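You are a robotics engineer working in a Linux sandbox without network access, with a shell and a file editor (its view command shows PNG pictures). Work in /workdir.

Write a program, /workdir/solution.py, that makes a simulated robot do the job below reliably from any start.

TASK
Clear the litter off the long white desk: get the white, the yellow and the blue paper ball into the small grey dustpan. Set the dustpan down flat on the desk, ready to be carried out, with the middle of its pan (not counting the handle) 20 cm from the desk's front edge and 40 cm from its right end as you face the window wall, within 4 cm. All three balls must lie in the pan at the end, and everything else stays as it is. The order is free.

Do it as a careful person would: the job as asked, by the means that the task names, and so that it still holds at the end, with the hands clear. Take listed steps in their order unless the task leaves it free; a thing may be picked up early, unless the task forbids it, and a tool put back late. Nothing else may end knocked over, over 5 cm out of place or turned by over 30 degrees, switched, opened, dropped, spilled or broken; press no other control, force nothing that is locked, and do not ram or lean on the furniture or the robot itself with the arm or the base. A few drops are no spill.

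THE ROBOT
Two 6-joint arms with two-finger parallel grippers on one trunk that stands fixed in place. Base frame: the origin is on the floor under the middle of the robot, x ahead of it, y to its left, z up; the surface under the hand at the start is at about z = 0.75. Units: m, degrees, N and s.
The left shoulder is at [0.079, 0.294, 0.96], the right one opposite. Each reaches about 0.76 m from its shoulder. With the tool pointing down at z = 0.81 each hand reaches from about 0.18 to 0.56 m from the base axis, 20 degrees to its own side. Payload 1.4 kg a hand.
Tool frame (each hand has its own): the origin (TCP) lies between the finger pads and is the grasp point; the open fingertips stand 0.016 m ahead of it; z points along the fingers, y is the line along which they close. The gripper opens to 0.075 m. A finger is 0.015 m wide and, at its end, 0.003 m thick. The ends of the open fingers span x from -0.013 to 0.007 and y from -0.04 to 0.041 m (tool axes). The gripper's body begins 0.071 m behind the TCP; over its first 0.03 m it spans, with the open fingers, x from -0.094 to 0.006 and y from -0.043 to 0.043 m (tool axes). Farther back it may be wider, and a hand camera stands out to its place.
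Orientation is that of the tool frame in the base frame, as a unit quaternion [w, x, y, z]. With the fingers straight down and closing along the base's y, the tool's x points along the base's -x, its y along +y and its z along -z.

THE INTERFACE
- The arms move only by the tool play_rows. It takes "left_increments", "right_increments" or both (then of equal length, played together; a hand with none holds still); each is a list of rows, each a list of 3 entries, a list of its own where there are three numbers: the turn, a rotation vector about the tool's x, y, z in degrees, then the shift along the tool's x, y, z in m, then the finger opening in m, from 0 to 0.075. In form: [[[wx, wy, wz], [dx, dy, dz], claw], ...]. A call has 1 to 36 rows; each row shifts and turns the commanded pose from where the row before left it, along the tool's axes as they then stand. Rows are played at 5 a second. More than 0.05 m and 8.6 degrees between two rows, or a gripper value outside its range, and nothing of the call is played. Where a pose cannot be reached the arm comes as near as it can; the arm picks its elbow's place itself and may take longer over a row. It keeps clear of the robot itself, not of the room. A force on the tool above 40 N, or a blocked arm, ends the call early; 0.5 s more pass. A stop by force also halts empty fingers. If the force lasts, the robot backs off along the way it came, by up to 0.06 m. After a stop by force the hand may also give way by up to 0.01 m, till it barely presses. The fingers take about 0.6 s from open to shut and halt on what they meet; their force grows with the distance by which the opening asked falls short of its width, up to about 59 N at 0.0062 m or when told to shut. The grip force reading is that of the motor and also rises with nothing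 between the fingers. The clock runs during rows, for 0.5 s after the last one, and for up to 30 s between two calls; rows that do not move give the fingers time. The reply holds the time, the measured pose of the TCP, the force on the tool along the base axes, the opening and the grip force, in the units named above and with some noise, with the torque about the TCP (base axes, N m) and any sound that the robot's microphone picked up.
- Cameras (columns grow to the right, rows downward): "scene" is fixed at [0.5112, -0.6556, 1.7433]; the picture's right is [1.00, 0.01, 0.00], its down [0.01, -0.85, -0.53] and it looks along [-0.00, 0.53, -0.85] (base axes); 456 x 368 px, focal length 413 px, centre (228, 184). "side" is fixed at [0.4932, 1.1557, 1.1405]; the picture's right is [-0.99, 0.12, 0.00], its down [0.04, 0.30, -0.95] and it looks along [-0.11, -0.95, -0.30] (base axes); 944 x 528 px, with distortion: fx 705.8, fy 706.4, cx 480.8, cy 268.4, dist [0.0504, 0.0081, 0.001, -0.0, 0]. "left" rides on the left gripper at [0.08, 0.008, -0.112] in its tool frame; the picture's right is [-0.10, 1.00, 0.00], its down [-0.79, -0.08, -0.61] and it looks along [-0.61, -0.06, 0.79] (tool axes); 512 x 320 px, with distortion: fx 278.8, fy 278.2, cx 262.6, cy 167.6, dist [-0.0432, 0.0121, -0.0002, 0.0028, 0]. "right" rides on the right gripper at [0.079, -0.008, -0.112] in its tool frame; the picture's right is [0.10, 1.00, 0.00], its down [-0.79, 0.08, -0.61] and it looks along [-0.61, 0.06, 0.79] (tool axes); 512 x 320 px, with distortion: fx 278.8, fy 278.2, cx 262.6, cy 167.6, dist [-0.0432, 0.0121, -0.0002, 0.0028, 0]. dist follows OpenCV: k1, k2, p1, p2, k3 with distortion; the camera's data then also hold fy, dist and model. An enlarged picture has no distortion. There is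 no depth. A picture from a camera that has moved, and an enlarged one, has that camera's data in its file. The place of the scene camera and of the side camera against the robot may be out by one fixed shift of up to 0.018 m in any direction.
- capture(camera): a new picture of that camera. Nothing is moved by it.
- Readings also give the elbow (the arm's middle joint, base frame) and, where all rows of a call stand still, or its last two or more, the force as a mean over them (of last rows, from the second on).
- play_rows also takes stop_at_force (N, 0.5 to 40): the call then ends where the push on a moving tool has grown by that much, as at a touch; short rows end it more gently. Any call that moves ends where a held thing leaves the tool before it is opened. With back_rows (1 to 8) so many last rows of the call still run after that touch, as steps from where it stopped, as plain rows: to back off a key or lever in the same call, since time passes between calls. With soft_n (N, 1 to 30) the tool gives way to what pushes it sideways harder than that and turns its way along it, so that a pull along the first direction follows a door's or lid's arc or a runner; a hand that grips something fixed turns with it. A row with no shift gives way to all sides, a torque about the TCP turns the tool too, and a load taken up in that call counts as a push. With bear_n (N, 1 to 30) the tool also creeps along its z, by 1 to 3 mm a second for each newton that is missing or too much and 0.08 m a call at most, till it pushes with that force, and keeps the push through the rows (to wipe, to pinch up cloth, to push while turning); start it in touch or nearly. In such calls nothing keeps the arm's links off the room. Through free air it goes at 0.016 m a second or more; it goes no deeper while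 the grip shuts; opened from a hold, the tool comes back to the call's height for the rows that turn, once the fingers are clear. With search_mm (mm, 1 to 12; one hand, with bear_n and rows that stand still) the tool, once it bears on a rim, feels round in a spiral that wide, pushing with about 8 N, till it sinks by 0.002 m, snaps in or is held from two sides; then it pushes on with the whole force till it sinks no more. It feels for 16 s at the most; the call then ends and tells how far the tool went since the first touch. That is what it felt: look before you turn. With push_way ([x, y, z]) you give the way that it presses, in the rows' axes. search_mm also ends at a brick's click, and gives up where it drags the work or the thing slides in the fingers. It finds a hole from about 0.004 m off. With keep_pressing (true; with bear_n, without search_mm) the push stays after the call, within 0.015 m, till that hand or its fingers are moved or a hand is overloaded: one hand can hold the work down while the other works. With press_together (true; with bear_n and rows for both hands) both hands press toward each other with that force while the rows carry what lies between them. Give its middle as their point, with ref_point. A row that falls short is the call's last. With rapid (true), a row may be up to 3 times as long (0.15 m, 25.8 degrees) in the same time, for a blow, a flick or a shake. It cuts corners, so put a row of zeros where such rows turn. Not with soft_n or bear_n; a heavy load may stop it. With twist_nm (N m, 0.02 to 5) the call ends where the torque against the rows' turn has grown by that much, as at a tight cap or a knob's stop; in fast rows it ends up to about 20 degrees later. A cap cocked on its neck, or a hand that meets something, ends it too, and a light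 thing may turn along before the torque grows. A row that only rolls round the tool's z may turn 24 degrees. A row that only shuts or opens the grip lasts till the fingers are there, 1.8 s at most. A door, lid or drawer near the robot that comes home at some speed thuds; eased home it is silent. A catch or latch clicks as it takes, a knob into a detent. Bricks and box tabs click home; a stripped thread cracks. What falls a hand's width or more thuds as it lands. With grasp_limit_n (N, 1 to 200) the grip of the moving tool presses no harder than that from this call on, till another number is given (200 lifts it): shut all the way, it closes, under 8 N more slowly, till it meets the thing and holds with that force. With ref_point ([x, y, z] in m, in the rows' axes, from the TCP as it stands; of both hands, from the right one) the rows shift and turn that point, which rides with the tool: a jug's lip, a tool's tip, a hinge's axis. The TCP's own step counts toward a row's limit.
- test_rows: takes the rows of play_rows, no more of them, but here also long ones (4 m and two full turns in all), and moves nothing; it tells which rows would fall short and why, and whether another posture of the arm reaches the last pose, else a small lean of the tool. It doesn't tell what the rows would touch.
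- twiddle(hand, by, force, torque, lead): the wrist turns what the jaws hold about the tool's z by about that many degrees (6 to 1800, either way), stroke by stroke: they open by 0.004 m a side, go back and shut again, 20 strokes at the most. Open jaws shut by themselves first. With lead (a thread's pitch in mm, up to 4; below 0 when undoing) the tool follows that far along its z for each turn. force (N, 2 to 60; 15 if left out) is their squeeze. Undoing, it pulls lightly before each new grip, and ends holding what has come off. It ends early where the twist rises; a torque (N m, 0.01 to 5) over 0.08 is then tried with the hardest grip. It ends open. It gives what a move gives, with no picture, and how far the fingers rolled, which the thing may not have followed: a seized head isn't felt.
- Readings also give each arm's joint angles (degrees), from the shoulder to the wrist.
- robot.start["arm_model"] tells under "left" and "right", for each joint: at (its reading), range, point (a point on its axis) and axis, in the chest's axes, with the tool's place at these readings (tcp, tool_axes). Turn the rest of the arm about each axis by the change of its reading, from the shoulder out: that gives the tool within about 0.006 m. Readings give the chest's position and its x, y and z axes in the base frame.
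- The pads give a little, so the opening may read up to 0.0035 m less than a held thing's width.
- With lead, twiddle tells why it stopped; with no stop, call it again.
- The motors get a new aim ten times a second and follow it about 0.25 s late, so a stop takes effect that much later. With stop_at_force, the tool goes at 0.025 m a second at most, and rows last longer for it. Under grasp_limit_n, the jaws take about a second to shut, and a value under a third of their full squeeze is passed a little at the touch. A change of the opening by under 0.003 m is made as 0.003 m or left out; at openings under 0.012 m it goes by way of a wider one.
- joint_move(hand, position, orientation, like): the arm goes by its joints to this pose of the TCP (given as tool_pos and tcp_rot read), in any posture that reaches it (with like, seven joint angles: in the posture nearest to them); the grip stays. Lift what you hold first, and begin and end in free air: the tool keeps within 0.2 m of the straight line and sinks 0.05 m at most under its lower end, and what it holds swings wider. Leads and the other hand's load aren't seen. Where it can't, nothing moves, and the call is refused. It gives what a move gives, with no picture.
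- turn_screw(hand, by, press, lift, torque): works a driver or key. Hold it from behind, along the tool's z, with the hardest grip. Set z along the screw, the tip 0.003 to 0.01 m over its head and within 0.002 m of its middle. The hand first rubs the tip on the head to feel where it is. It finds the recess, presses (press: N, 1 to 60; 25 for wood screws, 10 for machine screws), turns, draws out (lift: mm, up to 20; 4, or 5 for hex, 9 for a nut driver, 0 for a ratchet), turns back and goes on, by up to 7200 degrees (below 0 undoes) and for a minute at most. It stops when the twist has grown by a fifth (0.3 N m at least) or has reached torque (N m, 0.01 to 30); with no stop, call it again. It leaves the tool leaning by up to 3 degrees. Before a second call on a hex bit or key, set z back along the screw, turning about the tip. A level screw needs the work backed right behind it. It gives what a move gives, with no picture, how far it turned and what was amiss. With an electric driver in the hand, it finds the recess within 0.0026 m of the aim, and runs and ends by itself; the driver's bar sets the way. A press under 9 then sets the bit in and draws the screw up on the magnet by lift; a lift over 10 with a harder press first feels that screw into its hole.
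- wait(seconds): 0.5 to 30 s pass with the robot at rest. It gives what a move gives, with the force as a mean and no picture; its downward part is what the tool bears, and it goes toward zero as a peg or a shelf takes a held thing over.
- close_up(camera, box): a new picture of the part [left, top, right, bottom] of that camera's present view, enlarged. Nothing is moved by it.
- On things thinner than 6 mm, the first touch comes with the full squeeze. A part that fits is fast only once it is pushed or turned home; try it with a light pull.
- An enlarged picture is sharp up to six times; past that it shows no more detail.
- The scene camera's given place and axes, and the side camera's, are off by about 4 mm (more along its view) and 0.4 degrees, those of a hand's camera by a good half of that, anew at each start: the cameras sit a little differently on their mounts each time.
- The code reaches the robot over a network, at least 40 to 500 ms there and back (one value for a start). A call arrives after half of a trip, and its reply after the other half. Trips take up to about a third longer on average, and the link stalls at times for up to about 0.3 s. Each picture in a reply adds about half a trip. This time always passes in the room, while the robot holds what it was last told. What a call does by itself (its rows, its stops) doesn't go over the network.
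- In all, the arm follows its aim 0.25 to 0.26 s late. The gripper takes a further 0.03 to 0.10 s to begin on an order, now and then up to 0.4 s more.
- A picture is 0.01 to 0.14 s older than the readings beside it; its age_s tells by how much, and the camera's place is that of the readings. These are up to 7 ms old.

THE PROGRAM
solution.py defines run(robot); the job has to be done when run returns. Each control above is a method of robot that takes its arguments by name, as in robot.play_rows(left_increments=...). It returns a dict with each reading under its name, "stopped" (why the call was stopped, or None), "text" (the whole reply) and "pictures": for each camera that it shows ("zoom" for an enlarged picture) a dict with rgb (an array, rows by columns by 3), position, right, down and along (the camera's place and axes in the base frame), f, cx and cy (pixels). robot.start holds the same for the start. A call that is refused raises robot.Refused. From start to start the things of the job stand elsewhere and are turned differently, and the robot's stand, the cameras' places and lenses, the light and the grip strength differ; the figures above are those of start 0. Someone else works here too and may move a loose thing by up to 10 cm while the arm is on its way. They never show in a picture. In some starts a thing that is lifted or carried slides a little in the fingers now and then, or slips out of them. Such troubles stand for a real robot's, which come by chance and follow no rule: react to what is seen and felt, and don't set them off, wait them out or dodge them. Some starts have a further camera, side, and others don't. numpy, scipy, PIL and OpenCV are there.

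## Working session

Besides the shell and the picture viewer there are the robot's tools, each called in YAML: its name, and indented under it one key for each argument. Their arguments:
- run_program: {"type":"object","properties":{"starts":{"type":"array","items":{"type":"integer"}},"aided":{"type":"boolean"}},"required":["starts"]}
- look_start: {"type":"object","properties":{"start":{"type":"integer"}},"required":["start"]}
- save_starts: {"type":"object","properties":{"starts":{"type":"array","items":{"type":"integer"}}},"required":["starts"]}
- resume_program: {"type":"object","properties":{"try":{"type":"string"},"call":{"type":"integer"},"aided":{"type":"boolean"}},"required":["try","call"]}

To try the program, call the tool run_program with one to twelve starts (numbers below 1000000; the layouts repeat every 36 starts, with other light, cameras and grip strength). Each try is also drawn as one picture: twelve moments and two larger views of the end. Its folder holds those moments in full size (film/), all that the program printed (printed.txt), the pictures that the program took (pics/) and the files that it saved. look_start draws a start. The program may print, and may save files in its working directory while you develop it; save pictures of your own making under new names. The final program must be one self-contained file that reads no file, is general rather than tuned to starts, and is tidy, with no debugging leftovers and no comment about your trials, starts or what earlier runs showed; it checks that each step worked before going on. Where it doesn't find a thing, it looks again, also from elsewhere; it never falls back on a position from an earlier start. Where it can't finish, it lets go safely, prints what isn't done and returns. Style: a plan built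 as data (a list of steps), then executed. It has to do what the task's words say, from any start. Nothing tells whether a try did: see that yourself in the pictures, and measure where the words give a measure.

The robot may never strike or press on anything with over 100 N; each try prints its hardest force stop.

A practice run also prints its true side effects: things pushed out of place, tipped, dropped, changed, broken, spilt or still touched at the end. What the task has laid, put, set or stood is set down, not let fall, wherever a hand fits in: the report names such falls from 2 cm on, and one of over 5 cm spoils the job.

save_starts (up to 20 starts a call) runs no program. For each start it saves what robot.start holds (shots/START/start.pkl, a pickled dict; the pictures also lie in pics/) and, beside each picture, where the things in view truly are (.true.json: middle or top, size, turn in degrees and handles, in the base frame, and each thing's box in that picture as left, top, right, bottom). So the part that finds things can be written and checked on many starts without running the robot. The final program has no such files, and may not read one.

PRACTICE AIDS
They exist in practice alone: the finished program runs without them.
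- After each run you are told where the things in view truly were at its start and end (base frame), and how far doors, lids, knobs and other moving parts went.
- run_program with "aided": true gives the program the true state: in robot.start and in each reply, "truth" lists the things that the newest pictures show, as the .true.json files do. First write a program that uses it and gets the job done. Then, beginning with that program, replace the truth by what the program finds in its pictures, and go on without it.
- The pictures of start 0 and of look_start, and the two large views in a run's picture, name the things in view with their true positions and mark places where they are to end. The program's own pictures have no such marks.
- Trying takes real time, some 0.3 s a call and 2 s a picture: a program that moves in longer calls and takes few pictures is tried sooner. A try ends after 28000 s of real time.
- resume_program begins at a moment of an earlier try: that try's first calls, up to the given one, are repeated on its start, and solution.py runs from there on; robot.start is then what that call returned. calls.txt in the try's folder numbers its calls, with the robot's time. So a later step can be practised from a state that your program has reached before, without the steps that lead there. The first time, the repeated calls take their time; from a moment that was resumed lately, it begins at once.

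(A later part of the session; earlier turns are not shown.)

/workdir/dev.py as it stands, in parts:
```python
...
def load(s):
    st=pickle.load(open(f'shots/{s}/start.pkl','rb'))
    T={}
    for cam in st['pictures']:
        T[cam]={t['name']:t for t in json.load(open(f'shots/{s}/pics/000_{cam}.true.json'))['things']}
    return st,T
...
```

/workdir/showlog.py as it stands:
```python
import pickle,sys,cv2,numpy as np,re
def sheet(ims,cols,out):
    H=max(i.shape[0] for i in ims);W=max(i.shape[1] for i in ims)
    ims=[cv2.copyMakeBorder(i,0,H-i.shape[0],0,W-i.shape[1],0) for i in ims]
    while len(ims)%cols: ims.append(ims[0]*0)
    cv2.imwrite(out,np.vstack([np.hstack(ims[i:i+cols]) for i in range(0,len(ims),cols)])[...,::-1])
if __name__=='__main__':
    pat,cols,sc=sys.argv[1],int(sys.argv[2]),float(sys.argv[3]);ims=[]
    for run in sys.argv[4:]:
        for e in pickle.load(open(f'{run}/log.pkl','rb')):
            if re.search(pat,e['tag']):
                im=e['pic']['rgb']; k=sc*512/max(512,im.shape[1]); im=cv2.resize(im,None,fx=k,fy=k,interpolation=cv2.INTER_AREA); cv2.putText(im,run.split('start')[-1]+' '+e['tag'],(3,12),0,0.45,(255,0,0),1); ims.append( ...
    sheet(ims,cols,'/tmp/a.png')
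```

run_program:
  starts: [1,6,12,25,28,29,30,31]
  aided: true

```text
start 1: the program ran to its end; ended at 117 s after 105 calls; force stops 1, the hardest at 40 N; side effects: none; picture: runs/006_start1/film.png
truly, at the start (base frame, m): white paper ball middle [0.474, 0.075, 0.766], turned -155.0 degrees; dustpan top [0.514, -0.251, 0.755], turned 106.0 degrees; yellow paper ball middle [0.658, 0.007, 0.766], turned 88.0 degrees; blue paper ball middle [0.526, 0.177, 0.766], turned -44.0 degrees; small dustpan middle [0.524, -0.288, 0.782], turned 106.0 degrees; long desk top top [0.57, -0.07, 0.75], turned -90.0 degrees; yellow dust cloth middle [0.565, 0.315, 0.751], its own corners [[0.461, 0.404, 0.751], [0.474, 0.217, 0.751], [0.66, 0.235, 0.758], [0.649, 0.419, 0.751]], 96% lying open; spray cleaner trigger middle [0.696, 0.277, 0.975], turned to -0.0 degrees (shut 0.0, open 20.0)
truly, at the end (base frame, m): white paper ball middle [0.444, -0.213, 0.77], turned 148.0 degrees; dustpan top [0.366, -0.249, 0.755], turned 95.0 degrees; yellow paper ball middle [0.313, -0.224, 0.77], turned 78.0 degrees; blue paper ball middle [0.38, -0.214, 0.77], turned -84.0 degrees; small dustpan middle [0.369, -0.286, 0.782], turned 95.0 degrees; long desk top top [0.57, -0.07, 0.75], turned -90.0 degrees; yellow dust cloth middle [0.556, 0.303, 0.751], its own corners [[0.458, 0.397, 0.751], [0.458, 0.211, 0.751], [0.648, 0.217, 0.759], [0.645, 0.404, 0.751]], 97% lying open; sponge middle [0.66, 0.16, 0.766]
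truly, parts that move: spray cleaner trigger turns from 0 (shut) to 20 (open) degrees: -0 at the start, -0 to -0 on the way, -0 at the end; desk fan vanes turns from 0 (shut) to 180 (open) degrees: 0 at the start, 0 to 0 on the way, 0 at the end; desk fan speed dial turns from 0 (shut) to 120 (open) degrees: 0 at the start, 0 to 0 on the way, 0 at the end; desk lamp switch slides from 0 (shut) to 2 (open) mm: -0 at the start, -0 to -0 on the way, -0 at the end
.5] [5.7, -1.8, 7.8]
width 0.0278 10.8
   held [0.484, 0.076, 0.766] [0.477 0.073 0.771]
place tilt 44
   over [0.464, -0.224, 0.798] [ 0.456 -0.23   0.812] 0.0248
   resync [ 0.014 -0.011  0.029]
   resync [ 0.014 -0.015  0.026]
[ 6.352 -7.499 12.4  ]
   down [0.471, -0.235, 0.775] [ 0.46  -0.241  0.784] 0.0244
   resync [-0.028  0.029 -0.064]
blue paper ball tilt 14
   resync [ 0.006 -0.004  0.027]
[ 1.7 -0.6  3.1] [4.3, -1.9, 5.7]
width 0.0281 11.0
   held [0.528, 0.184, 0.766] [0.529 0.178 0.77 ]
place tilt 38
   resync [-0.012  0.004 -0.027]
   over [0.407, -0.225, 0.809] [ 0.402 -0.238  0.825] 0.0263
   resync [ 0.015 -0.009  0.031]
   resync [ 0.013 -0.015  0.027]
[ 6.07  -7.759 13.1  ]
   down [0.411, -0.231, 0.77] [ 0.402 -0.244  0.785] 0.0263
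   resync [-0.02   0.022 -0.055]
yellow paper ball tilt 46
   !! stopped in row 1 (left hand): the force on the tool passed its limit at 40 N (the readings are from after the stop); the commanded pose is now the measured one {'stops so far': '1, the hardest at 40 N'}
[-1.2 -1.8 11.6] [5.7, -2.1, 1.6]
   !! None {'stops so far': '1, the hardest at 40 N'}
width 0.0322 9.0
   held [0.661, 0.012, 0.767] [0.655 0.006 0.78 ]
place tilt 26
   !! None {'stops so far': '1, the hardest at 40 N'}
   !! None {'stops so far': '1, the hardest at 40 N'}
   over [0.314, -0.212, 0.805] [ 0.304 -0.222  0.82 ] 0.0314
   !! None {'stops so far': '1, the hardest at 40 N'}
   !! None {'stops so far': '1, the hardest at 40 N'}
   resync [ 0.004 -0.003  0.025]
   !! None {'stops so far': '1, the hardest at 40 N'}
   !! None {'stops so far': '1, the hardest at 40 N'}
   resync [ 0.008 -0.014  0.021]
[ 3.586 -6.556 10.6  ]
   down [0.323, -0.223, 0.774] [ 0.307 -0.229  0.783] 0.0252
   !! None {'left hand out of reach, approached as far as the arm can': "row 1 (row 1: the arm can't take that pose from this posture; short by 0.0 m and 5.0 degrees)", 'stops so far': '1, the hardest at 40 N'}
   !! None {'stops so far': '1, the hardest at 40 N'}
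   resync [-0.015  0.022 -0.05 ]
   !! None {'left hand out of reach, approached as far as the arm can': "row 10 (row 10: the arm would meet the robot's body; short by 0.026 m and 4.0 degrees)", 'stops so far': '1, the hardest at 40 N'}
   resync [ 0.02  -0.284 -0.088]
   pan [0.366, -0.249, 0.755] {'yaw': 95.0, 'tilt': 0, 'foot_top_z': [0.75, 0.814]} [ 0.234 -0.518  0.966] 0.0747
white paper ball [0.444, -0.213, 0.77]
blue paper ball [0.38, -0.214, 0.77]
yellow paper ball [0.313, -0.224, 0.77]

start 6: the program ran to its end; ended at 130 s after 111 calls; force stops 0; side effects: sponge tipped; sponge was pushed out of place; picture: runs/006_start6/film.png
truly, at the start (base frame, m): white paper ball middle [0.549, 0.049, 0.766], turned 116.0 degrees; dustpan top [0.552, -0.181, 0.755], turned 94.0 degrees; yellow paper ball middle [0.667, 0.023, 0.766], turned -116.0 degrees; blue paper ball middle [0.69, 0.101, 0.766], turned -65.0 degrees; small dustpan middle [0.555, -0.219, 0.782], turned 94.0 degrees; long desk top top [0.57, -0.02, 0.75], turned -90.0 degrees; sponge middle [0.66, 0.21, 0.766]; yellow dust cloth middle [0.565, 0.365, 0.751], its own corners [[0.461, 0.454, 0.751], [0.474, 0.267, 0.751], [0.66, 0.285, 0.758], [0.649, 0.469, 0.751]], 96% lying open; spray cleaner trigger middle [0.696, 0.327, 0.975], turned to -0.0 degrees (shut 0.0, open 20.0)
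truly, at the end (base frame, m): white paper ball middle [0.424, -0.238, 0.77], turned 115.0 degrees; dustpan top [0.348, -0.285, 0.755], turned 96.0 degrees; yellow paper ball middle [0.3, -0.118, 0.768], turned -110.0 degrees; blue paper ball middle [0.66, 0.076, 0.766], turned -6.0 degrees; small dustpan middle [0.353, -0.323, 0.782], turned 96.0 degrees; long desk top top [0.57, -0.02, 0.75], turned -90.0 degrees; yellow dust cloth middle [0.565, 0.365, 0.751], its own corners [[0.461, 0.454, 0.751], [0.474, 0.267, 0.751], [0.66, 0.285, 0.758], [0.649, 0.469, 0.751]], 96% lying open
truly, parts that move: spray cleaner trigger turns from 0 (shut) to 20 (open) degrees: -0 at the start, -0 to -0 on the way, -0 at the end; desk fan vanes turns from 0 (shut) to 180 (open) degrees: 0 at the start, 0 to 0 on the way, 0 at the end; desk fan speed dial turns from 0 (shut) to 120 (open) degrees: 0 at the start, 0 to 0 on the way, 0 at the end; desk lamp switch slides from 0 (shut) to 2 (open) mm: -0 at the start, -0 to -0 on the way, -0 at the end
0.178, 0.793] [ 0.483 -0.192  0.817] 0.0312
   resync [ 0.018 -0.016  0.044]
   resync [ 0.011 -0.013  0.021]
   resync [ 0.009 -0.012  0.02 ]
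[  9.146 -11.945  20.4  ]
   down [0.505, -0.195, 0.771] [ 0.491 -0.207  0.792] 0.031
   resync [-0.024  0.029 -0.069]
blue paper ball tilt 44
   resync [0.004 0.003 0.031]
   resync [ 0.016 -0.     0.025]
   resync [ 0.02  -0.003  0.021]
   !! stopped in row 1 (left hand): the arm was blocked; the commanded pose is now the measured one {'stops so far': 1}
[25.3 -4.8 39.3] [-6.6, 3.0, 2.8]
   !! None {'stops so far': 1}
width 0.0 41.1
   held [0.697, 0.094, 0.766] [0.718 0.097 0.81 ]
place tilt 28
   !! stopped in row 4 (left hand): the held thing left the tool; the commanded pose is now the measured one {'stops so far': 1}
   !! None {'stops so far': 1}
   over [0.666, 0.07, 0.766] [ 0.423 -0.174  0.824] 0.0
   !! None {'stops so far': 1}
   !! None {'stops so far': 1}
   resync [ 0.016 -0.01   0.033]
   !! None {'stops so far': 1}
   !! None {'stops so far': 1}
   resync [ 0.014 -0.015  0.029]
[  8.344 -10.276  14.7  ]
   down [0.666, 0.07, 0.766] [ 0.423 -0.181  0.787] 0.0
   !! None {'stops so far': 1}
   !! None {'stops so far': 1}
   resync [-0.021  0.026 -0.065]
   !! None {'stops so far': 1}
yellow paper ball tilt 46
   !! None {'stops so far': 1}
   !! None {'stops so far': 1}
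   !! None {'stops so far': 1}
   !! None {'stops so far': 1}
   resync [ 0.002 -0.005  0.027]
   !! None {'stops so far': 1}
   !! None {'stops so far': 1}
   resync [ 0.012 -0.01   0.036]
   !! None {'stops so far': 1}
   !! None {'stops so far': 1}
   resync [ 0.015 -0.012  0.031]
[ 8.8 -5.3 14.8] [-2.8, 1.8, 17.4]
   !! None {'stops so far': 1}
width 0.0271 10.1
   held [0.665, 0.026, 0.766] [0.682 0.01  0.783]
place tilt 14
   !! None {'stops so far': 1}
   !! None {'stops so far': 1}
   resync [ 0.01   0.014 -0.034]
   over [0.335, -0.108, 0.785] [ 0.33  -0.149  0.778] 0.0236
   !! None {'stops so far': 1}
   !! None {'stops so far': 1}
   !! None {'stops so far': 1}
   !! None {'stops so far': 1}
[ 0.148 -1.599  4.8  ]
   down [0.327, -0.123, 0.785] [ 0.32  -0.165  0.777] 0.0236
   !! None {'stops so far': 1}
   !! None {'stops so far': 1}
   resync [-0.041  0.015 -0.063]
   !! None {'stops so far': 1}
   pan [0.348, -0.285, 0.755] {'yaw': 96.0, 'tilt': 0, 'foot_top_z': [0.75, 0.814]} [ 0.219 -0.505  0.955] 0.0747
white paper ball [0.424, -0.238, 0.77]
blue paper ball [0.66, 0.076, 0.766]
yellow paper ball [0.3, -0.118, 0.768]

start 12: the program ran to its end; ended at 153 s after 109 calls; force stops 1, the hardest at 40 N; side effects: none; picture: runs/006_start12/film.png
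truly, at the start (base frame, m): white paper ball middle [0.565, 0.268, 0.766], turned 83.0 degrees; dustpan top [0.56, -0.132, 0.755], turned -6.0 degrees; yellow paper ball middle [0.599, 0.073, 0.766], turned -150.0 degrees; blue paper ball middle [0.687, 0.172, 0.766], turned 6.0 degrees; small dustpan middle [0.522, -0.128, 0.782], turned -6.0 degrees; long desk top top [0.57, 0.03, 0.75], turned -90.0 degrees; yellow dust cloth middle [0.565, 0.415, 0.751], its own corners [[0.461, 0.504, 0.751], [0.474, 0.317, 0.751], [0.66, 0.335, 0.758], [0.649, 0.519, 0.751]], 96% lying open; spray cleaner trigger middle [0.696, 0.377, 0.975], turned to -0.0 degrees (shut 0.0, open 20.0)
truly, at the end (base frame, m): white paper ball middle [0.463, -0.131, 0.771], turned 18.0 degrees; dustpan top [0.403, -0.156, 0.755], turned 92.0 degrees; yellow paper ball middle [0.403, -0.11, 0.77], turned -176.0 degrees; blue paper ball middle [0.345, -0.115, 0.769], turned -30.0 degrees; small dustpan middle [0.405, -0.194, 0.782], turned 92.0 degrees; long desk top top [0.57, 0.03, 0.75], turned -90.0 degrees; yellow dust cloth middle [0.565, 0.415, 0.751], its own corners [[0.461, 0.504, 0.751], [0.474, 0.317, 0.751], [0.66, 0.335, 0.758], [0.649, 0.519, 0.751]], 96% lying open
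truly, parts that move: spray cleaner trigger turns from 0 (shut) to 20 (open) degrees: -0 at the start, -0 to -0 on the way, -0 at the end; desk lamp switch slides from 0 (shut) to 2 (open) mm: -0 at the start, -0 to -0 on the way, -0 at the end; desk fan speed dial turns from 0 (shut) to 120 (open) degrees: 0 at the start, 0 to 0 on the way, 0 at the end; desk fan vanes turns from 0 (shut) to 180 (open) degrees: 0 at the start, 0 to 0 on the way, 0 at the end
 [0.393, -0.171, 0.771] {'yaw': 91.0, 'tilt': 2, 'foot_top_z': [0.758, 0.837]} [ 0.396 -0.306  0.812] 0.0218
[-0.3 -0.1  0.7]
   pan [0.399, -0.17, 0.757] {'yaw': 90.0, 'tilt': 1, 'foot_top_z': [0.747, 0.819]} [ 0.4   -0.302  0.798] 0.0218
   pan [0.399, -0.17, 0.755] {'yaw': 90.0, 'tilt': 0, 'foot_top_z': [0.75, 0.814]} [ 0.234 -0.52   0.968] 0.0749
goal [ 0.4  -0.15  0.75]
white paper ball tilt 14
[ 1.4 -0.2  2.3] [5.1, -1.1, 6.0]
width 0.0365 5.5
   held [0.565, 0.274, 0.766] [0.567 0.272 0.769]
place tilt 30
   over [0.463, -0.127, 0.807] [ 0.461 -0.141  0.818] 0.0314
   resync [ 0.009 -0.01   0.024]
   resync [ 0.013 -0.014  0.021]
[ 5.8 -7.5 10.2]
   down [0.468, -0.131, 0.773] [ 0.465 -0.147  0.782] 0.031
   resync [-0.021  0.022 -0.048]
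yellow paper ball tilt 28
   resync [ 0.004 -0.     0.025]
[ 0.9 -0.7  6.3] [2.0, -1.3, 9.6]
width 0.0326 6.9
   held [0.605, 0.083, 0.766] [0.604 0.074 0.773]
place tilt 18
   resync [-0.005  0.005 -0.031]
   over [0.403, -0.118, 0.817] [ 0.4   -0.13   0.827] 0.0304
   resync [ 0.004 -0.004  0.027]
[ 0.27  -1.059  7.4  ]
   down [0.4, -0.115, 0.771] [ 0.397 -0.129  0.779] 0.0304
   resync [-0.004  0.003 -0.026]
blue paper ball tilt 40
   !! stopped in row 1 (left hand): the force on the tool passed its limit at 40 N (the readings are from after the stop); the commanded pose is now the measured one {'stops so far': '1, the hardest at 40 N'}
[ 7.6 -2.6 10.7] [3.4, -1.8, 0.2]
   !! None {'stops so far': '1, the hardest at 40 N'}
width 0.0243 10.6
   held [0.689, 0.172, 0.768] [0.695 0.169 0.78 ]
place tilt 14
   !! None {'stops so far': '1, the hardest at 40 N'}
   !! None {'stops so far': '1, the hardest at 40 N'}
   over [0.337, -0.114, 0.81] [ 0.336 -0.131  0.819] 0.023
   !! None {'stops so far': '1, the hardest at 40 N'}
   !! None {'stops so far': '1, the hardest at 40 N'}
   !! None {'stops so far': '1, the hardest at 40 N'}
   !! None {'stops so far': '1, the hardest at 40 N'}
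   resync [ 0.003 -0.006  0.031]
[ 0.488 -1.919  7.2  ]
   down [0.337, -0.114, 0.771] [ 0.337 -0.133  0.779] 0.023
   !! None {'stops so far': '1, the hardest at 40 N'}
   !! None {'stops so far': '1, the hardest at 40 N'}
   resync [-0.003  0.007 -0.039]
   !! None {'stops so far': '1, the hardest at 40 N'}
   pan [0.403, -0.156, 0.755] {'yaw': 92.0, 'tilt': 0, 'foot_top_z': [0.75, 0.814]} [ 0.234 -0.52   0.968] 0.0749
white paper ball [0.463, -0.131, 0.771]
yellow paper ball [0.403, -0.11, 0.77]
blue paper ball [0.345, -0.115, 0.769]

start 25: the program ran to its end; ended at 156 s after 108 calls; force stops 0; side effects: none; picture: runs/006_start25/film.png
truly, at the start (base frame, m): white paper ball middle [0.497, 0.272, 0.766], turned -146.0 degrees; dustpan top [0.61, -0.142, 0.755], turned 90.0 degrees; yellow paper ball middle [0.519, 0.076, 0.766], turned -125.0 degrees; blue paper ball middle [0.525, 0.159, 0.766], turned -104.0 degrees; small dustpan middle [0.61, -0.18, 0.782], turned 90.0 degrees; long desk top top [0.57, 0.03, 0.75], turned -90.0 degrees; yellow dust cloth middle [0.565, 0.415, 0.751], its own corners [[0.461, 0.504, 0.751], [0.474, 0.317, 0.751], [0.66, 0.335, 0.758], [0.649, 0.519, 0.751]], 96% lying open; spray cleaner trigger middle [0.696, 0.377, 0.975], turned to -0.0 degrees (shut 0.0, open 20.0)
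truly, at the end (base frame, m): white paper ball middle [0.459, -0.118, 0.77], turned 157.0 degrees; dustpan top [0.387, -0.162, 0.755], turned 91.0 degrees; yellow paper ball middle [0.34, -0.117, 0.77], turned -166.0 degrees; blue paper ball middle [0.391, -0.083, 0.77], turned 106.0 degrees; small dustpan middle [0.387, -0.2, 0.782], turned 91.0 degrees; long desk top top [0.57, 0.03, 0.75], turned -90.0 degrees; yellow dust cloth middle [0.565, 0.415, 0.751], its own corners [[0.461, 0.504, 0.751], [0.474, 0.317, 0.751], [0.66, 0.335, 0.758], [0.649, 0.519, 0.751]], 96% lying open
truly, parts that move: spray cleaner trigger turns from 0 (shut) to 20 (open) degrees: -0 at the start, -0 to -0 on the way, -0 at the end; desk fan vanes turns from 0 (shut) to 180 (open) degrees: 0 at the start, 0 to 0 on the way, 0 at the end; desk fan speed dial turns from 0 (shut) to 120 (open) degrees: 0 at the start, 0 to 0 on the way, 0 at the end
pan tilt 12
   !! None {'right hand out of reach, approached as far as the arm can': 'row 21 (row 21: joint 4 at its end (1 is at the shoulder); short by 0.006 m and 2.0 degrees)'}
[3.8 0.3 1.4]
handle width 0.024 [-1.0, -1.6, 3.2] [0.3 0.3 3.8]
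   pan [0.617, -0.143, 0.758] {'yaw': 87.0, 'tilt': 2, 'foot_top_z': [0.75, 0.82]} [ 0.61  -0.277  0.801] 0.024
   pan [0.607, -0.144, 0.768] {'yaw': 88.0, 'tilt': 6, 'foot_top_z': [0.75, 0.84]} [ 0.599 -0.279  0.81 ] 0.0219
   pan [0.4, -0.166, 0.77] {'yaw': 88.0, 'tilt': 7, 'foot_top_z': [0.75, 0.844]} [ 0.39  -0.301  0.811] 0.0219
[-3.8 -0.3 -1.1]
   pan [0.4, -0.165, 0.76] {'yaw': 88.0, 'tilt': 2, 'foot_top_z': [0.748, 0.824]} [ 0.396 -0.302  0.796] 0.0232
   pan [0.4, -0.165, 0.755] {'yaw': 88.0, 'tilt': 0, 'foot_top_z': [0.75, 0.814]} [ 0.222 -0.512  0.967] 0.0751
goal [ 0.4  -0.15  0.75]
white paper ball tilt 14
[-0.5 -0.1  1.7] [-3.2, 1.0, 3.4]
width 0.0262 10.2
   held [0.494, 0.267, 0.769] [0.499 0.271 0.769]
place tilt 30
   over [0.462, -0.122, 0.809] [ 0.461 -0.137  0.814] 0.023
   resync [ 0.011 -0.012  0.024]
[ 3.79  -4.588  7.2  ]
   down [0.465, -0.126, 0.775] [ 0.465 -0.142  0.779] 0.023
   !! None {'left hand out of reach, approached as far as the arm can': "row 1 (row 1: the arm can't take that pose from this posture; short by 0.0 m and 5.0 degrees)"}
   resync [-0.016  0.018 -0.029]
   resync [-0.004  0.005 -0.053]
blue paper ball tilt 14
   resync [0.003 0.003 0.047]
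   resync [ 0.017 -0.023  0.009]
[ 6.9 -6.3  5.9] [4.2, -4.6, 6.2]
width 0.03 6.5
   held [0.526, 0.169, 0.766] [0.533 0.164 0.771]
place tilt 18
   resync [-0.02   0.012 -0.025]
   resync [0.004 0.001 0.026]
   over [0.398, -0.107, 0.83] [ 0.396 -0.127  0.838] 0.0275
   !! stopped in row 1 (left hand): the held thing left the tool; the commanded pose is now the measured one {}
[ 4.2 -7.5  7.1]
   down [0.396, -0.079, 0.77] [ 0.396 -0.136  0.779] 0.0
yellow paper ball tilt 14
[ 1.3 -0.4  2. ] [6.5, -3.8, 6.2]
width 0.0316 9.1
   held [0.52, 0.078, 0.766] [0.518 0.071 0.768]
place tilt 14
   over [0.343, -0.115, 0.807] [ 0.333 -0.128  0.813] 0.0289
[ 0.8 -0.9  3. ]
   down [0.342, -0.116, 0.77] [ 0.332 -0.13   0.775] 0.0286
   pan [0.387, -0.162, 0.755] {'yaw': 91.0, 'tilt': 0, 'foot_top_z': [0.75, 0.814]} [ 0.222 -0.512  0.967] 0.0751
white paper ball [0.459, -0.118, 0.77]
blue paper ball [0.391, -0.083, 0.77]
yellow paper ball [0.34, -0.117, 0.77]

start 28: the program ran to its end; ended at 163 s after 108 calls; force stops 1, the hardest at 40 N; side effects: none; picture: runs/006_start28/film.png
truly, at the start (base frame, m): white paper ball middle [0.532, 0.23, 0.766], turned 133.0 degrees; dustpan top [0.488, -0.175, 0.755], turned -13.0 degrees; yellow paper ball middle [0.586, 0.089, 0.766], turned -79.0 degrees; blue paper ball middle [0.7, 0.119, 0.766], turned 113.0 degrees; small dustpan middle [0.451, -0.167, 0.782], turned -13.0 degrees; long desk top top [0.57, 0.03, 0.75], turned -90.0 degrees; yellow dust cloth middle [0.565, 0.415, 0.751], its own corners [[0.461, 0.504, 0.751], [0.474, 0.317, 0.751], [0.66, 0.335, 0.758], [0.649, 0.519, 0.751]], 96% lying open; spray cleaner trigger middle [0.696, 0.378, 0.975], turned to -0.0 degrees (shut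 0.0, open 20.0)
truly, at the end (base frame, m): white paper ball middle [0.486, -0.097, 0.77], turned 114.0 degrees; dustpan top [0.424, -0.139, 0.755], turned 92.0 degrees; yellow paper ball middle [0.415, -0.092, 0.77], turned -68.0 degrees; blue paper ball middle [0.654, 0.131, 0.765], turned 111.0 degrees; small dustpan middle [0.425, -0.177, 0.782], turned 92.0 degrees; long desk top top [0.57, 0.03, 0.75], turned -90.0 degrees; yellow dust cloth middle [0.565, 0.415, 0.751], its own corners [[0.461, 0.504, 0.751], [0.474, 0.317, 0.751], [0.66, 0.335, 0.758], [0.649, 0.519, 0.751]], 96% lying open
truly, parts that move: spray cleaner trigger turns from 0 (shut) to 20 (open) degrees: -0 at the start, -0 to -0 on the way, -0 at the end; desk fan speed dial turns from 0 (shut) to 120 (open) degrees: 0 at the start, 0 to 0 on the way, 0 at the end; desk fan vanes turns from 0 (shut) to 180 (open) degrees: 0 at the start, 0 to 0 on the way, 0 at the end; blue chest top drawer slides from 0 (shut) to 280 (open) mm: 0 at the start, 0 to 0 on the way, 0 at the end
814] 0.0217
[ 0.6  1.4 -1.1]
   pan [0.404, -0.168, 0.755] {'yaw': 88.0, 'tilt': 0, 'foot_top_z': [0.75, 0.814]} [ 0.401 -0.301  0.796] 0.0217
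   pan [0.404, -0.168, 0.755] {'yaw': 88.0, 'tilt': 0, 'foot_top_z': [0.75, 0.814]} [ 0.235 -0.519  0.971] 0.075
goal [ 0.4  -0.15  0.75]
white paper ball tilt 14
[ 2.4 -0.6  3.8] [6.2, -2.6, 5.8]
width 0.0348 7.9
   held [0.533, 0.237, 0.766] [0.534 0.235 0.77 ]
place tilt 30
   over [0.467, -0.121, 0.801] [ 0.465 -0.139  0.816] 0.0309
   resync [ 0.009 -0.01   0.03 ]
   resync [ 0.011 -0.013  0.027]
[ 6.09  -7.288 13.3  ]
   down [0.475, -0.129, 0.771] [ 0.471 -0.147  0.785] 0.0307
   resync [-0.022  0.022 -0.064]
yellow paper ball tilt 24
   resync [0.007 0.001 0.033]
[ 1.9 -0.7  7.8] [5.8, -3.1, 9.3]
width 0.0254 10.7
   held [0.585, 0.113, 0.766] [0.593 0.099 0.773]
place tilt 18
   resync [-0.006  0.006 -0.031]
   over [0.397, -0.108, 0.812] [ 0.398 -0.131  0.822] 0.0241
   resync [ 0.003 -0.012  0.024]
[ 0.77  -4.959  9.2  ]
   down [0.394, -0.105, 0.771] [ 0.397 -0.128  0.781] 0.0239
   resync [-0.005  0.006 -0.028]
blue paper ball tilt 44
   resync [ 0.007 -0.002  0.049]
   resync [-0.014  0.005 -0.021]
   resync [ 0.013 -0.003  0.023]
   !! stopped in row 1 (left hand): the force on the tool passed its limit at 40 N (the readings are from after the stop); the commanded pose is now the measured one {'stops so far': '1, the hardest at 40 N'}
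[24.8 -6.4 54.2] [-23.2, 5.4, 1.6]
   !! None {'stops so far': '1, the hardest at 40 N'}
width 0.0 29.6
   held [0.698, 0.127, 0.766] [0.721 0.114 0.807]
place tilt 14
   !! None {'stops so far': '1, the hardest at 40 N'}
   !! None {'stops so far': '1, the hardest at 40 N'}
   over [0.654, 0.131, 0.765] [ 0.34  -0.113  0.816] 0.0
   !! None {'stops so far': '1, the hardest at 40 N'}
   !! None {'stops so far': '1, the hardest at 40 N'}
   !! None {'stops so far': '1, the hardest at 40 N'}
   !! None {'stops so far': '1, the hardest at 40 N'}
   resync [-0.014  0.009  0.022]
[-2.612  2.581  4.3  ]
   down [0.654, 0.131, 0.765] [ 0.34  -0.112  0.776] 0.0
   !! None {'stops so far': '1, the hardest at 40 N'}
   !! None {'stops so far': '1, the hardest at 40 N'}
   resync [ 0.004 -0.007 -0.035]
   !! None {'stops so far': '1, the hardest at 40 N'}
   pan [0.424, -0.139, 0.755] {'yaw': 92.0, 'tilt': 0, 'foot_top_z': [0.75, 0.814]} [ 0.235 -0.519  0.971] 0.075
white paper ball [0.486, -0.097, 0.77]
yellow paper ball [0.415, -0.092, 0.77]
blue paper ball [0.654, 0.131, 0.765]

start 29: the program ran to its end; ended at 128 s after 104 calls; force stops 0; side effects: none; picture: runs/006_start29/film.png
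truly, at the start (base frame, m): white paper ball middle [0.499, 0.123, 0.766], turned -62.0 degrees; dustpan top [0.489, -0.146, 0.755], turned 81.0 degrees; yellow paper ball middle [0.686, 0.048, 0.766], turned 61.0 degrees; blue paper ball middle [0.577, 0.144, 0.766], turned 51.0 degrees; small dustpan middle [0.483, -0.183, 0.782], turned 81.0 degrees; long desk top top [0.57, 0.03, 0.75], turned -90.0 degrees; yellow dust cloth middle [0.565, 0.415, 0.751], its own corners [[0.461, 0.504, 0.751], [0.474, 0.317, 0.751], [0.66, 0.335, 0.758], [0.649, 0.519, 0.751]], 96% lying open; spray cleaner trigger middle [0.696, 0.377, 0.975], turned to -0.0 degrees (shut 0.0, open 20.0)
truly, at the end (base frame, m): white paper ball middle [0.453, -0.147, 0.77], turned -86.0 degrees; dustpan top [0.384, -0.183, 0.755], turned 92.0 degrees; yellow paper ball middle [0.331, -0.158, 0.769], turned 4.0 degrees; blue paper ball middle [0.399, -0.138, 0.769], turned -5.0 degrees; small dustpan middle [0.385, -0.22, 0.782], turned 92.0 degrees; long desk top top [0.57, 0.03, 0.75], turned -90.0 degrees; yellow dust cloth middle [0.565, 0.415, 0.751], its own corners [[0.461, 0.504, 0.751], [0.474, 0.317, 0.751], [0.66, 0.335, 0.758], [0.649, 0.519, 0.751]], 96% lying open
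truly, parts that move: spray cleaner trigger turns from 0 (shut) to 20 (open) degrees: -0 at the start, -0 to -0 on the way, -0 at the end; desk fan vanes turns from 0 (shut) to 180 (open) degrees: 0 at the start, 0 to 0 on the way, 0 at the end; desk fan speed dial turns from 0 (shut) to 120 (open) degrees: 0 at the start, 0 to 0 on the way, 0 at the end
pan tilt 0
[ 0.519 -0.962  0.8  ]
handle width 0.0218 [1.2, -0.1, 1.3] [ 0.819 -0.462  0.9  ]
   pan [0.49, -0.146, 0.755] {'yaw': 81.0, 'tilt': 0, 'foot_top_z': [0.75, 0.814]} [ 0.469 -0.28   0.798] 0.0218
   pan [0.486, -0.147, 0.757] {'yaw': 81.0, 'tilt': 1, 'foot_top_z': [0.75, 0.819]} [ 0.465 -0.28   0.802] 0.0218
   pan [0.395, -0.168, 0.762] {'yaw': 90.0, 'tilt': 3, 'foot_top_z': [0.75, 0.83]} [ 0.396 -0.303  0.808] 0.0218
[1.3 0.6 0.9]
   pan [0.402, -0.165, 0.755] {'yaw': 91.0, 'tilt': 0, 'foot_top_z': [0.75, 0.814]} [ 0.401 -0.301  0.798] 0.0218
   pan [0.402, -0.165, 0.755] {'yaw': 91.0, 'tilt': 0, 'foot_top_z': [0.75, 0.814]} [ 0.234 -0.518  0.967] 0.0745
goal [ 0.4  -0.15  0.75]
white paper ball tilt 14
[ 0.6 -0.6  0. ] [1.2, 0.1, 3.4]
width 0.0347 8.1
   held [0.499, 0.124, 0.766] [0.499 0.12  0.767]
place tilt 28
   over [0.466, -0.129, 0.815] [ 0.463 -0.133  0.818] 0.0317
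[ 2.633 -1.843  2.   ]
   down [0.468, -0.131, 0.771] [ 0.464 -0.136  0.774] 0.0306
blue paper ball tilt 16
[ 1.5 -0.7  0.8] [6.8, -1.1, 3.2]
width 0.0272 9.6
   held [0.575, 0.141, 0.766] [0.577 0.14  0.767]
place tilt 20
   over [0.401, -0.138, 0.817] [ 0.398 -0.139  0.817] 0.025
[ 1.  -0.6  1.4]
   down [0.401, -0.138, 0.773] [ 0.399 -0.141  0.773] 0.025
yellow paper ball tilt 48
[0.4 0.3 0.6] [6.9, -3.4, 2.8]
width 0.032 8.4
   held [0.687, 0.048, 0.766] [0.687 0.046 0.766]
place tilt 14
   over [0.333, -0.149, 0.813] [ 0.331 -0.15   0.815] 0.0304
[ 1.114 -1.448  1.6  ]
   down [0.334, -0.15, 0.772] [ 0.331 -0.151  0.774] 0.0293
   pan [0.384, -0.183, 0.755] {'yaw': 92.0, 'tilt': 0, 'foot_top_z': [0.75, 0.814]} [ 0.234 -0.518  0.967] 0.0745
white paper ball [0.453, -0.147, 0.77]
blue paper ball [0.399, -0.138, 0.769]
yellow paper ball [0.331, -0.158, 0.769]

start 30: the program ran to its end; ended at 125 s after 106 calls; force stops 0; side effects: none; picture: runs/006_start30/film.png
truly, at the start (base frame, m): white paper ball middle [0.532, 0.206, 0.766], turned -4.0 degrees; dustpan top [0.616, -0.077, 0.755], turned -7.0 degrees; yellow paper ball middle [0.705, 0.158, 0.766], turned -46.0 degrees; blue paper ball middle [0.619, 0.333, 0.766], turned 94.0 degrees; small dustpan middle [0.579, -0.073, 0.782], turned -7.0 degrees; long desk top top [0.62, 0.08, 0.75], turned -90.0 degrees
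truly, at the end (base frame, m): white paper ball middle [0.53, -0.08, 0.77], turned -24.0 degrees; dustpan top [0.467, -0.102, 0.755], turned 86.0 degrees; yellow paper ball middle [0.397, -0.065, 0.77], turned -67.0 degrees; blue paper ball middle [0.458, -0.061, 0.77], turned 68.0 degrees; small dustpan middle [0.465, -0.14, 0.782], turned 86.0 degrees; long desk top top [0.62, 0.08, 0.75], turned -90.0 degrees; yellow dust cloth middle [0.614, 0.452, 0.751], its own corners [[0.511, 0.543, 0.751], [0.522, 0.356, 0.751], [0.711, 0.371, 0.759], [0.698, 0.557, 0.751]], 98% lying open
truly, parts that move: desk fan speed dial turns from 0 (shut) to 120 (open) degrees: 0 at the start, 0 to 0 on the way, 0 at the end; desk lamp switch slides from 0 (shut) to 2 (open) mm: -0 at the start, -0 to -0 on the way, -0 at the end; desk fan vanes turns from 0 (shut) to 180 (open) degrees: 0 at the start, 0 to 0 on the way, 0 at the end; spray cleaner trigger turns from 0 (shut) to 20 (open) degrees: -0 at the start, -0 to -0 on the way, -0 at the end
pan tilt 6
[-0.806 -0.952 -1.5  ]
handle width 0.0222 [-2.5, -2.0, 2.0] [ 0.294 -2.152 -0.7  ]
   pan [0.617, -0.08, 0.758] {'yaw': -9.0, 'tilt': 2, 'foot_top_z': [0.747, 0.822]} [ 0.482 -0.063  0.796] 0.0222
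   pan [0.611, -0.081, 0.76] {'yaw': -9.0, 'tilt': 2, 'foot_top_z': [0.75, 0.825]} [ 0.479 -0.066  0.805] 0.0218
   pan [0.453, -0.118, 0.765] {'yaw': 87.0, 'tilt': 4, 'foot_top_z': [0.75, 0.838]} [ 0.447 -0.252  0.815] 0.0218
[ 0.7  0.9 -1.1]
   pan [0.455, -0.113, 0.755] {'yaw': 88.0, 'tilt': 0, 'foot_top_z': [0.75, 0.814]} [ 0.451 -0.251  0.796] 0.0218
   pan [0.455, -0.113, 0.755] {'yaw': 88.0, 'tilt': 0, 'foot_top_z': [0.75, 0.814]} [ 0.234 -0.518  0.969] 0.0748
goal [ 0.45 -0.1   0.75]
white paper ball tilt 14
[ 0.4  0.2 -0.1] [3.8, -0.1, 0.5]
width 0.0268 8.8
   held [0.53, 0.211, 0.767] [0.533 0.209 0.766]
place tilt 30
   over [0.513, -0.081, 0.817] [ 0.517 -0.086  0.819] 0.0242
[ 1.69  -1.388  1.3  ]
   down [0.514, -0.082, 0.772] [ 0.518 -0.086  0.773] 0.0242
blue paper ball tilt 22
[2.8 0.3 0.6] [7.6, 0.0, 1.1]
width 0.0297 8.2
   held [0.616, 0.335, 0.766] [0.617 0.336 0.767]
place tilt 20
   over [0.451, -0.081, 0.818] [ 0.456 -0.084  0.819] 0.0229
[ 1.853 -2.082  1.3  ]
   down [0.452, -0.083, 0.773] [ 0.458 -0.085  0.773] 0.0229
yellow paper ball tilt 44
[ 0.2  0.5 -1.7] [0.5, -1.3, 0.8]
width 0.0251 10.2
   held [0.705, 0.156, 0.766] [0.706 0.16  0.764]
place tilt 14
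   over [0.399, -0.078, 0.813] [ 0.403 -0.074  0.816] 0.0251
[ 0.848 -0.399  0.3  ]
   down [0.399, -0.077, 0.774] [ 0.404 -0.074  0.772] 0.0251
   pan [0.467, -0.102, 0.755] {'yaw': 86.0, 'tilt': 0, 'foot_top_z': [0.75, 0.814]} [ 0.234 -0.518  0.969] 0.0748
white paper ball [0.53, -0.08, 0.77]
blue paper ball [0.458, -0.061, 0.77]
yellow paper ball [0.397, -0.065, 0.77]

start 31: the program ran to its end; ended at 149 s after 97 calls; force stops 0; side effects: none; picture: runs/006_start31/film.png
truly, at the start (base frame, m): white paper ball middle [0.409, 0.267, 0.766], turned 114.0 degrees; dustpan top [0.61, -0.092, 0.755], turned 90.0 degrees; yellow paper ball middle [0.49, 0.126, 0.766], turned -10.0 degrees; blue paper ball middle [0.541, 0.329, 0.766], turned 8.0 degrees; small dustpan middle [0.61, -0.13, 0.782], turned 90.0 degrees; long desk top top [0.57, 0.08, 0.75], turned -90.0 degrees; yellow dust cloth middle [0.565, 0.465, 0.751], its own corners [[0.461, 0.554, 0.751], [0.474, 0.367, 0.751], [0.66, 0.385, 0.758], [0.649, 0.569, 0.751]], 96% lying open
truly, at the end (base frame, m): white paper ball middle [0.464, -0.093, 0.77], turned 75.0 degrees; dustpan top [0.406, -0.114, 0.755], turned 88.0 degrees; yellow paper ball middle [0.401, -0.09, 0.77], turned -37.0 degrees; blue paper ball middle [0.342, -0.091, 0.77], turned -48.0 degrees; small dustpan middle [0.405, -0.152, 0.782], turned 88.0 degrees; long desk top top [0.57, 0.08, 0.75], turned -90.0 degrees; yellow dust cloth middle [0.565, 0.465, 0.751], its own corners [[0.461, 0.554, 0.751], [0.474, 0.367, 0.751], [0.66, 0.385, 0.758], [0.649, 0.569, 0.751]], 96% lying open
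truly, parts that move: desk fan vanes turns from 0 (shut) to 180 (open) degrees: 0 at the start, 0 to 0 on the way, 0 at the end; desk fan speed dial turns from 0 (shut) to 120 (open) degrees: 0 at the start, 0 to 0 on the way, 0 at the end; desk lamp switch slides from 0 (shut) to 2 (open) mm: -0 at the start, -0 to -0 on the way, -0 at the end; spray cleaner trigger turns from 0 (shut) to 20 (open) degrees: -0 at the start, -0 to -0 on the way, -0 at the end
pan tilt 14
[ 1.1 -1.4  0.2]
handle width 0.0255 [0.3, -0.9, 2.5] [-2.1 -1.8 -0.5]
   pan [0.611, -0.093, 0.756] {'yaw': 89.0, 'tilt': 0, 'foot_top_z': [0.75, 0.816]} [ 0.608 -0.229  0.796] 0.0255
   pan [0.608, -0.093, 0.772] {'yaw': 89.0, 'tilt': 8, 'foot_top_z': [0.75, 0.848]} [ 0.602 -0.229  0.811] 0.0224
   pan [0.408, -0.119, 0.778] {'yaw': 89.0, 'tilt': 11, 'foot_top_z': [0.75, 0.858]} [ 0.399 -0.254  0.815] 0.0221
[-2.5  1.6 -5. ]
   pan [0.401, -0.116, 0.757] {'yaw': 89.0, 'tilt': 1, 'foot_top_z': [0.75, 0.817]} [ 0.398 -0.25   0.792] 0.0255
   pan [0.4, -0.116, 0.755] {'yaw': 89.0, 'tilt': 0, 'foot_top_z': [0.75, 0.814]} [ 0.233 -0.519  0.969] 0.0746
goal [ 0.4  -0.1   0.75]
white paper ball tilt 14
[-0.8  0.3 -1.4] [0.2, -0.5, 1.9]
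width 0.0325 11.0
   held [0.409, 0.263, 0.766] [0.407 0.266 0.764]
place tilt 20
   over [0.46, -0.096, 0.819] [ 0.462 -0.085  0.816] 0.0309
[ 0.186 -0.148 -0.2  ]
   down [0.458, -0.094, 0.771] [ 0.461 -0.087  0.772] 0.0309
yellow paper ball tilt 14
[ 0.4 -0.8 -1.4] [-2.9, 0.6, 1.6]
width 0.0247 11.9
   held [0.488, 0.122, 0.766] [0.49  0.125 0.764]
place tilt 14
   over [0.398, -0.092, 0.814] [ 0.401 -0.087  0.816] 0.0247
[-0.924 -0.195 -0.7  ]
   down [0.396, -0.091, 0.77] [ 0.4   -0.086  0.771] 0.0247
blue paper ball tilt 14
[ 0.1 -0.6 -0.7] [-3.6, -1.7, 3.6]
width 0.0247 8.9
   held [0.541, 0.328, 0.766] [0.54  0.327 0.764]
place tilt 14
   over [0.336, -0.092, 0.814] [ 0.341 -0.084  0.816] 0.0234
[-0.233 -1.243 -0.7  ]
   down [0.337, -0.094, 0.77] [ 0.341 -0.086  0.771] 0.0234
   pan [0.406, -0.114, 0.755] {'yaw': 88.0, 'tilt': 0, 'foot_top_z': [0.75, 0.814]} [ 0.233 -0.519  0.969] 0.0746
white paper ball [0.464, -0.093, 0.77]
yellow paper ball [0.401, -0.09, 0.77]
blue paper ball [0.342, -0.091, 0.77]
```

```bash
cd /workdir; python3 showlog.py 'white.* [135]' 6 0.6 runs/006_start{1,6,12,25,28,29,30,31}
```

```text
(no output)
```

View /tmp/a.png

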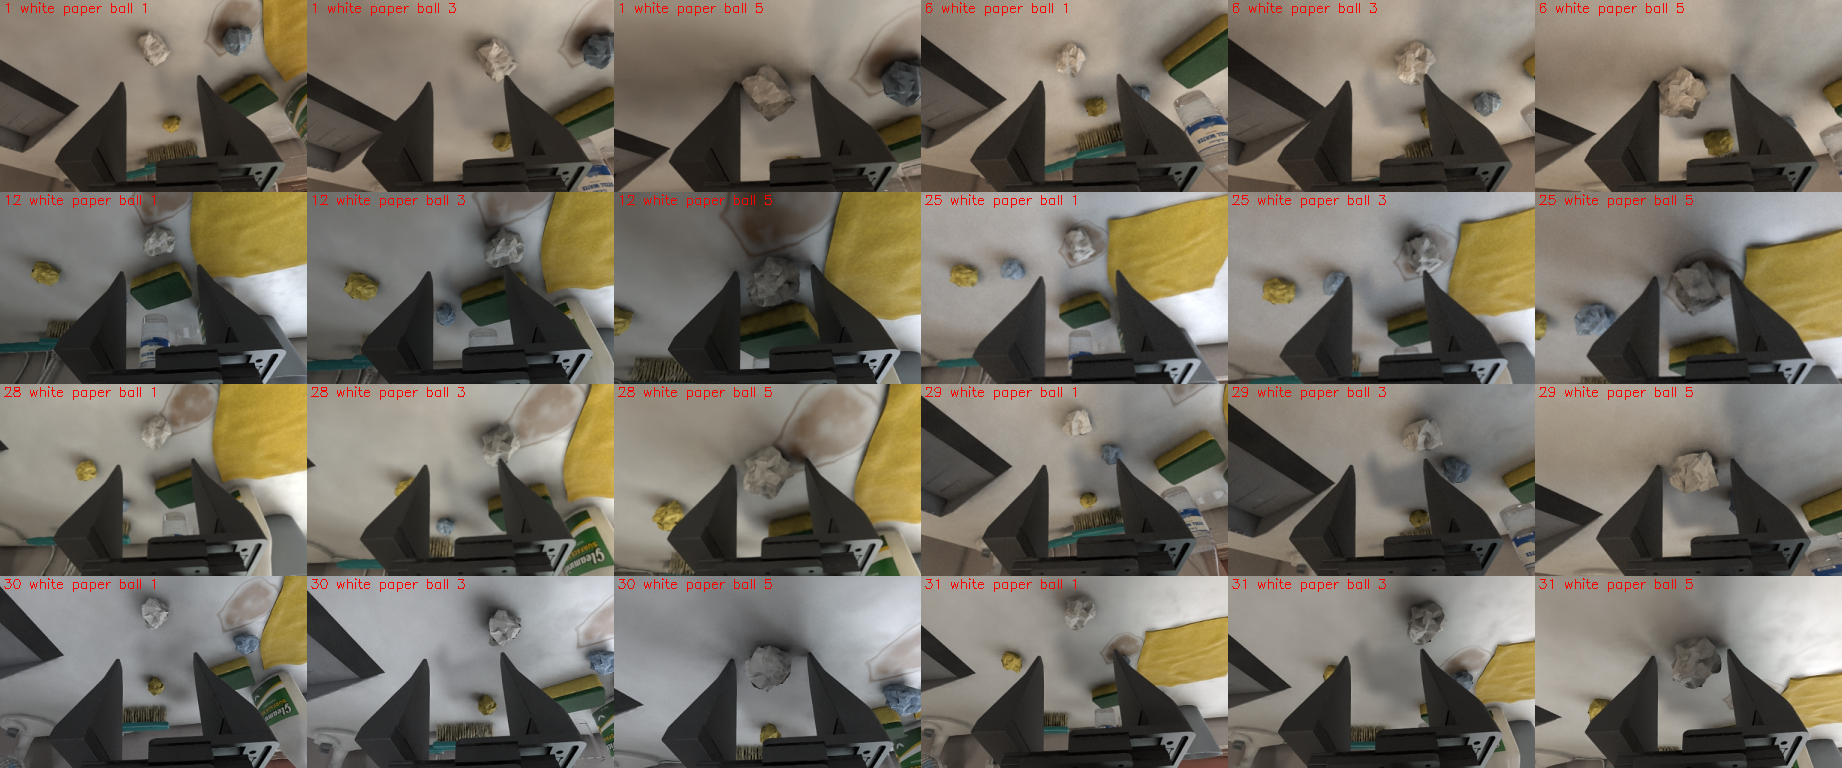

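```bash
cd /workdir; cat > vis.py <<'E'
import cv2
import numpy as np
from scipy.optimize import least_squares
from scipy.spatial.transform import Rotation as Rot

DESK_Z = 0.75
BALL_R = 0.018
BALL_Z = DESK_Z + 0.016


def ramp(x, lo, hi):
    """0 at lo, 1 at hi, linear in between."""
    return np.clip((x - lo) / (hi - lo), 0.0, 1.0)


class Picture:
    def __init__(self, data):
        self.rgb = np.asarray(data["rgb"], np.uint8)
        self.position = np.array(data["position"], float)
        self.axes = np.array([data["right"], data["down"], data["along"]], float)
        self.focal = np.array([data["f"], data.get("fy", data["f"])], float)
        self.centre = np.array([data["cx"], data["cy"]], float) - 0.5
        self.dist = np.array(data.get("dist", np.zeros(5)), float)
        self.size = np.array(self.rgb.shape[1::-1])

    def pixels(self, points):
        c = (np.asarray(points, float) - self.position) @ self.axes.T
        x, y = np.moveaxis(c[..., :2] / np.maximum(c[..., 2:], 1e-3), -1, 0)
        k1, k2, p1, p2, k3 = self.dist
        r2 = np.minimum(x * x + y * y, 2.0)
        gain = 1 + r2 * (k1 + r2 * (k2 + r2 * k3))
        bent = np.stack([x * gain + 2 * p1 * x * y + p2 * (r2 + 2 * x * x),
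                         y * gain + 2 * p2 * x * y + p1 * (r2 + 2 * y * y)], -1)
        return bent * self.focal + self.centre

    def rays(self, pixels):
        flat = ((np.asarray(pixels, float) - self.centre) / self.focal).reshape(-1, 1, 2)
        flat = cv2.undistortPoints(flat, np.eye(3), self.dist)[:, 0]
        rays = np.c_[flat, np.ones(len(flat))] @ self.axes
        return (rays / np.linalg.norm(rays, axis=1, keepdims=True)).reshape(np.shape(pixels)[:-1] + (3,))

    def on_plane(self, pixels, z):
        rays = self.rays(pixels)
        return self.position + rays * (z - self.position[2]) / np.minimum(rays[..., 2:], -0.02)

    def sample(self, image, pixels, outside=np.nan):
        u, v = np.moveaxis(np.asarray(pixels, np.float32), -1, 0)
        return cv2.remap(image, np.ascontiguousarray(u), np.ascontiguousarray(v), cv2.INTER_LINEAR,
                         borderMode=cv2.BORDER_CONSTANT, borderValue=(outside,) * 3)

    def desk_colour(self):
        rgb = self.rgb.reshape(-1, 3)[::7].astype(np.float32) + 4
        pale = rgb[rgb.min(1) > 0.65 * rgb.max(1)]
        return np.median(pale[pale[:, 1] >= np.median(pale[:, 1])], axis=0)
E
cat > t5.py <<'E'
from dev import pickle,glob,np
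from vis import *
import matplotlib
E
cat > t5.py <<'E'
from dev import pickle,glob,np
from vis import *
# colour statistics of ball centres, using the truth boxes of the saved starts
from dev import load
for cam in ('scene','side','left','right'):
  for n in ('white','yellow','blue'):
    V=[]
    for s in range(40):
        st,T=load(s);t=T[cam].get(n+' paper ball')
        if not t or 'box' not in t: continue
        P=Picture(st['pictures'][cam]);b=np.array(t['box']);c=(b[:2]+b[2:])//2;h=max(2,(b[2]-b[0])//4)
        if min(b[2:]-b[:2])<9: continue
        px=np.log((P.rgb[max(0,c[1]-h):c[1]+h,max(0,c[0]-h):c[0]+h].reshape(-1,3)+4.)/P.desk_colour())
        V.append(np.median(np.c_[px[:,1],px[:,0]-px[:,1],px[:,2]-px[:,1]],0))
    V=np.array(V);print(cam,n,len(V),'G',np.percentile(V[:,0],[3,50,97]).round(2),'R-G',np.percentile(V[:,1],[3,50,97]).round(2),'B-G',np.percentile(V[:,2],[3,50,97]).round(2))
E
python3 t5.py
```

```text
scene white 40 G [-0.16  0.08  0.21] R-G [-0.03  0.01  0.02] B-G [-0.03 -0.01  0.01]
scene yellow 39 G [-0.33 -0.09  0.03] R-G [0.08 0.1  0.12] B-G [-0.65 -0.61 -0.55]
scene blue 40 G [-0.57 -0.07  0.06] R-G [-0.15 -0.14 -0.11] B-G [0.1  0.12 0.14]
side white 40 G [-0.2   0.02  0.22] R-G [-0.05 -0.01  0.02] B-G [-0.03 -0.01  0.02]
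side yellow 40 G [-0.37 -0.13  0.01] R-G [0.04 0.09 0.11] B-G [-0.65 -0.6  -0.54]
side blue 39 G [-0.32 -0.12  0.13] R-G [-0.19 -0.15 -0.11] B-G [0.09 0.12 0.16]
left white 35 G [-0.65 -0.23 -0.08] R-G [0.01 0.02 0.06] B-G [-0.06 -0.04 -0.02]
left yellow 33 G [-0.79 -0.47 -0.23] R-G [0.1  0.13 0.15] B-G [-0.7  -0.65 -0.59]
left blue 19 G [-0.93 -0.58 -0.36] R-G [-0.15 -0.11 -0.06] B-G [0.03 0.09 0.13]
right white 39 G [-0.43 -0.18  0.05] R-G [0.01 0.02 0.05] B-G [-0.08 -0.04 -0.02]
right yellow 11 G [-0.77 -0.32 -0.23] R-G [0.1  0.12 0.13] B-G [-0.68 -0.65 -0.45]
right blue 18 G [-0.76 -0.39 -0.12] R-G [-0.14 -0.12 -0.08] B-G [0.06 0.09 0.12]
```

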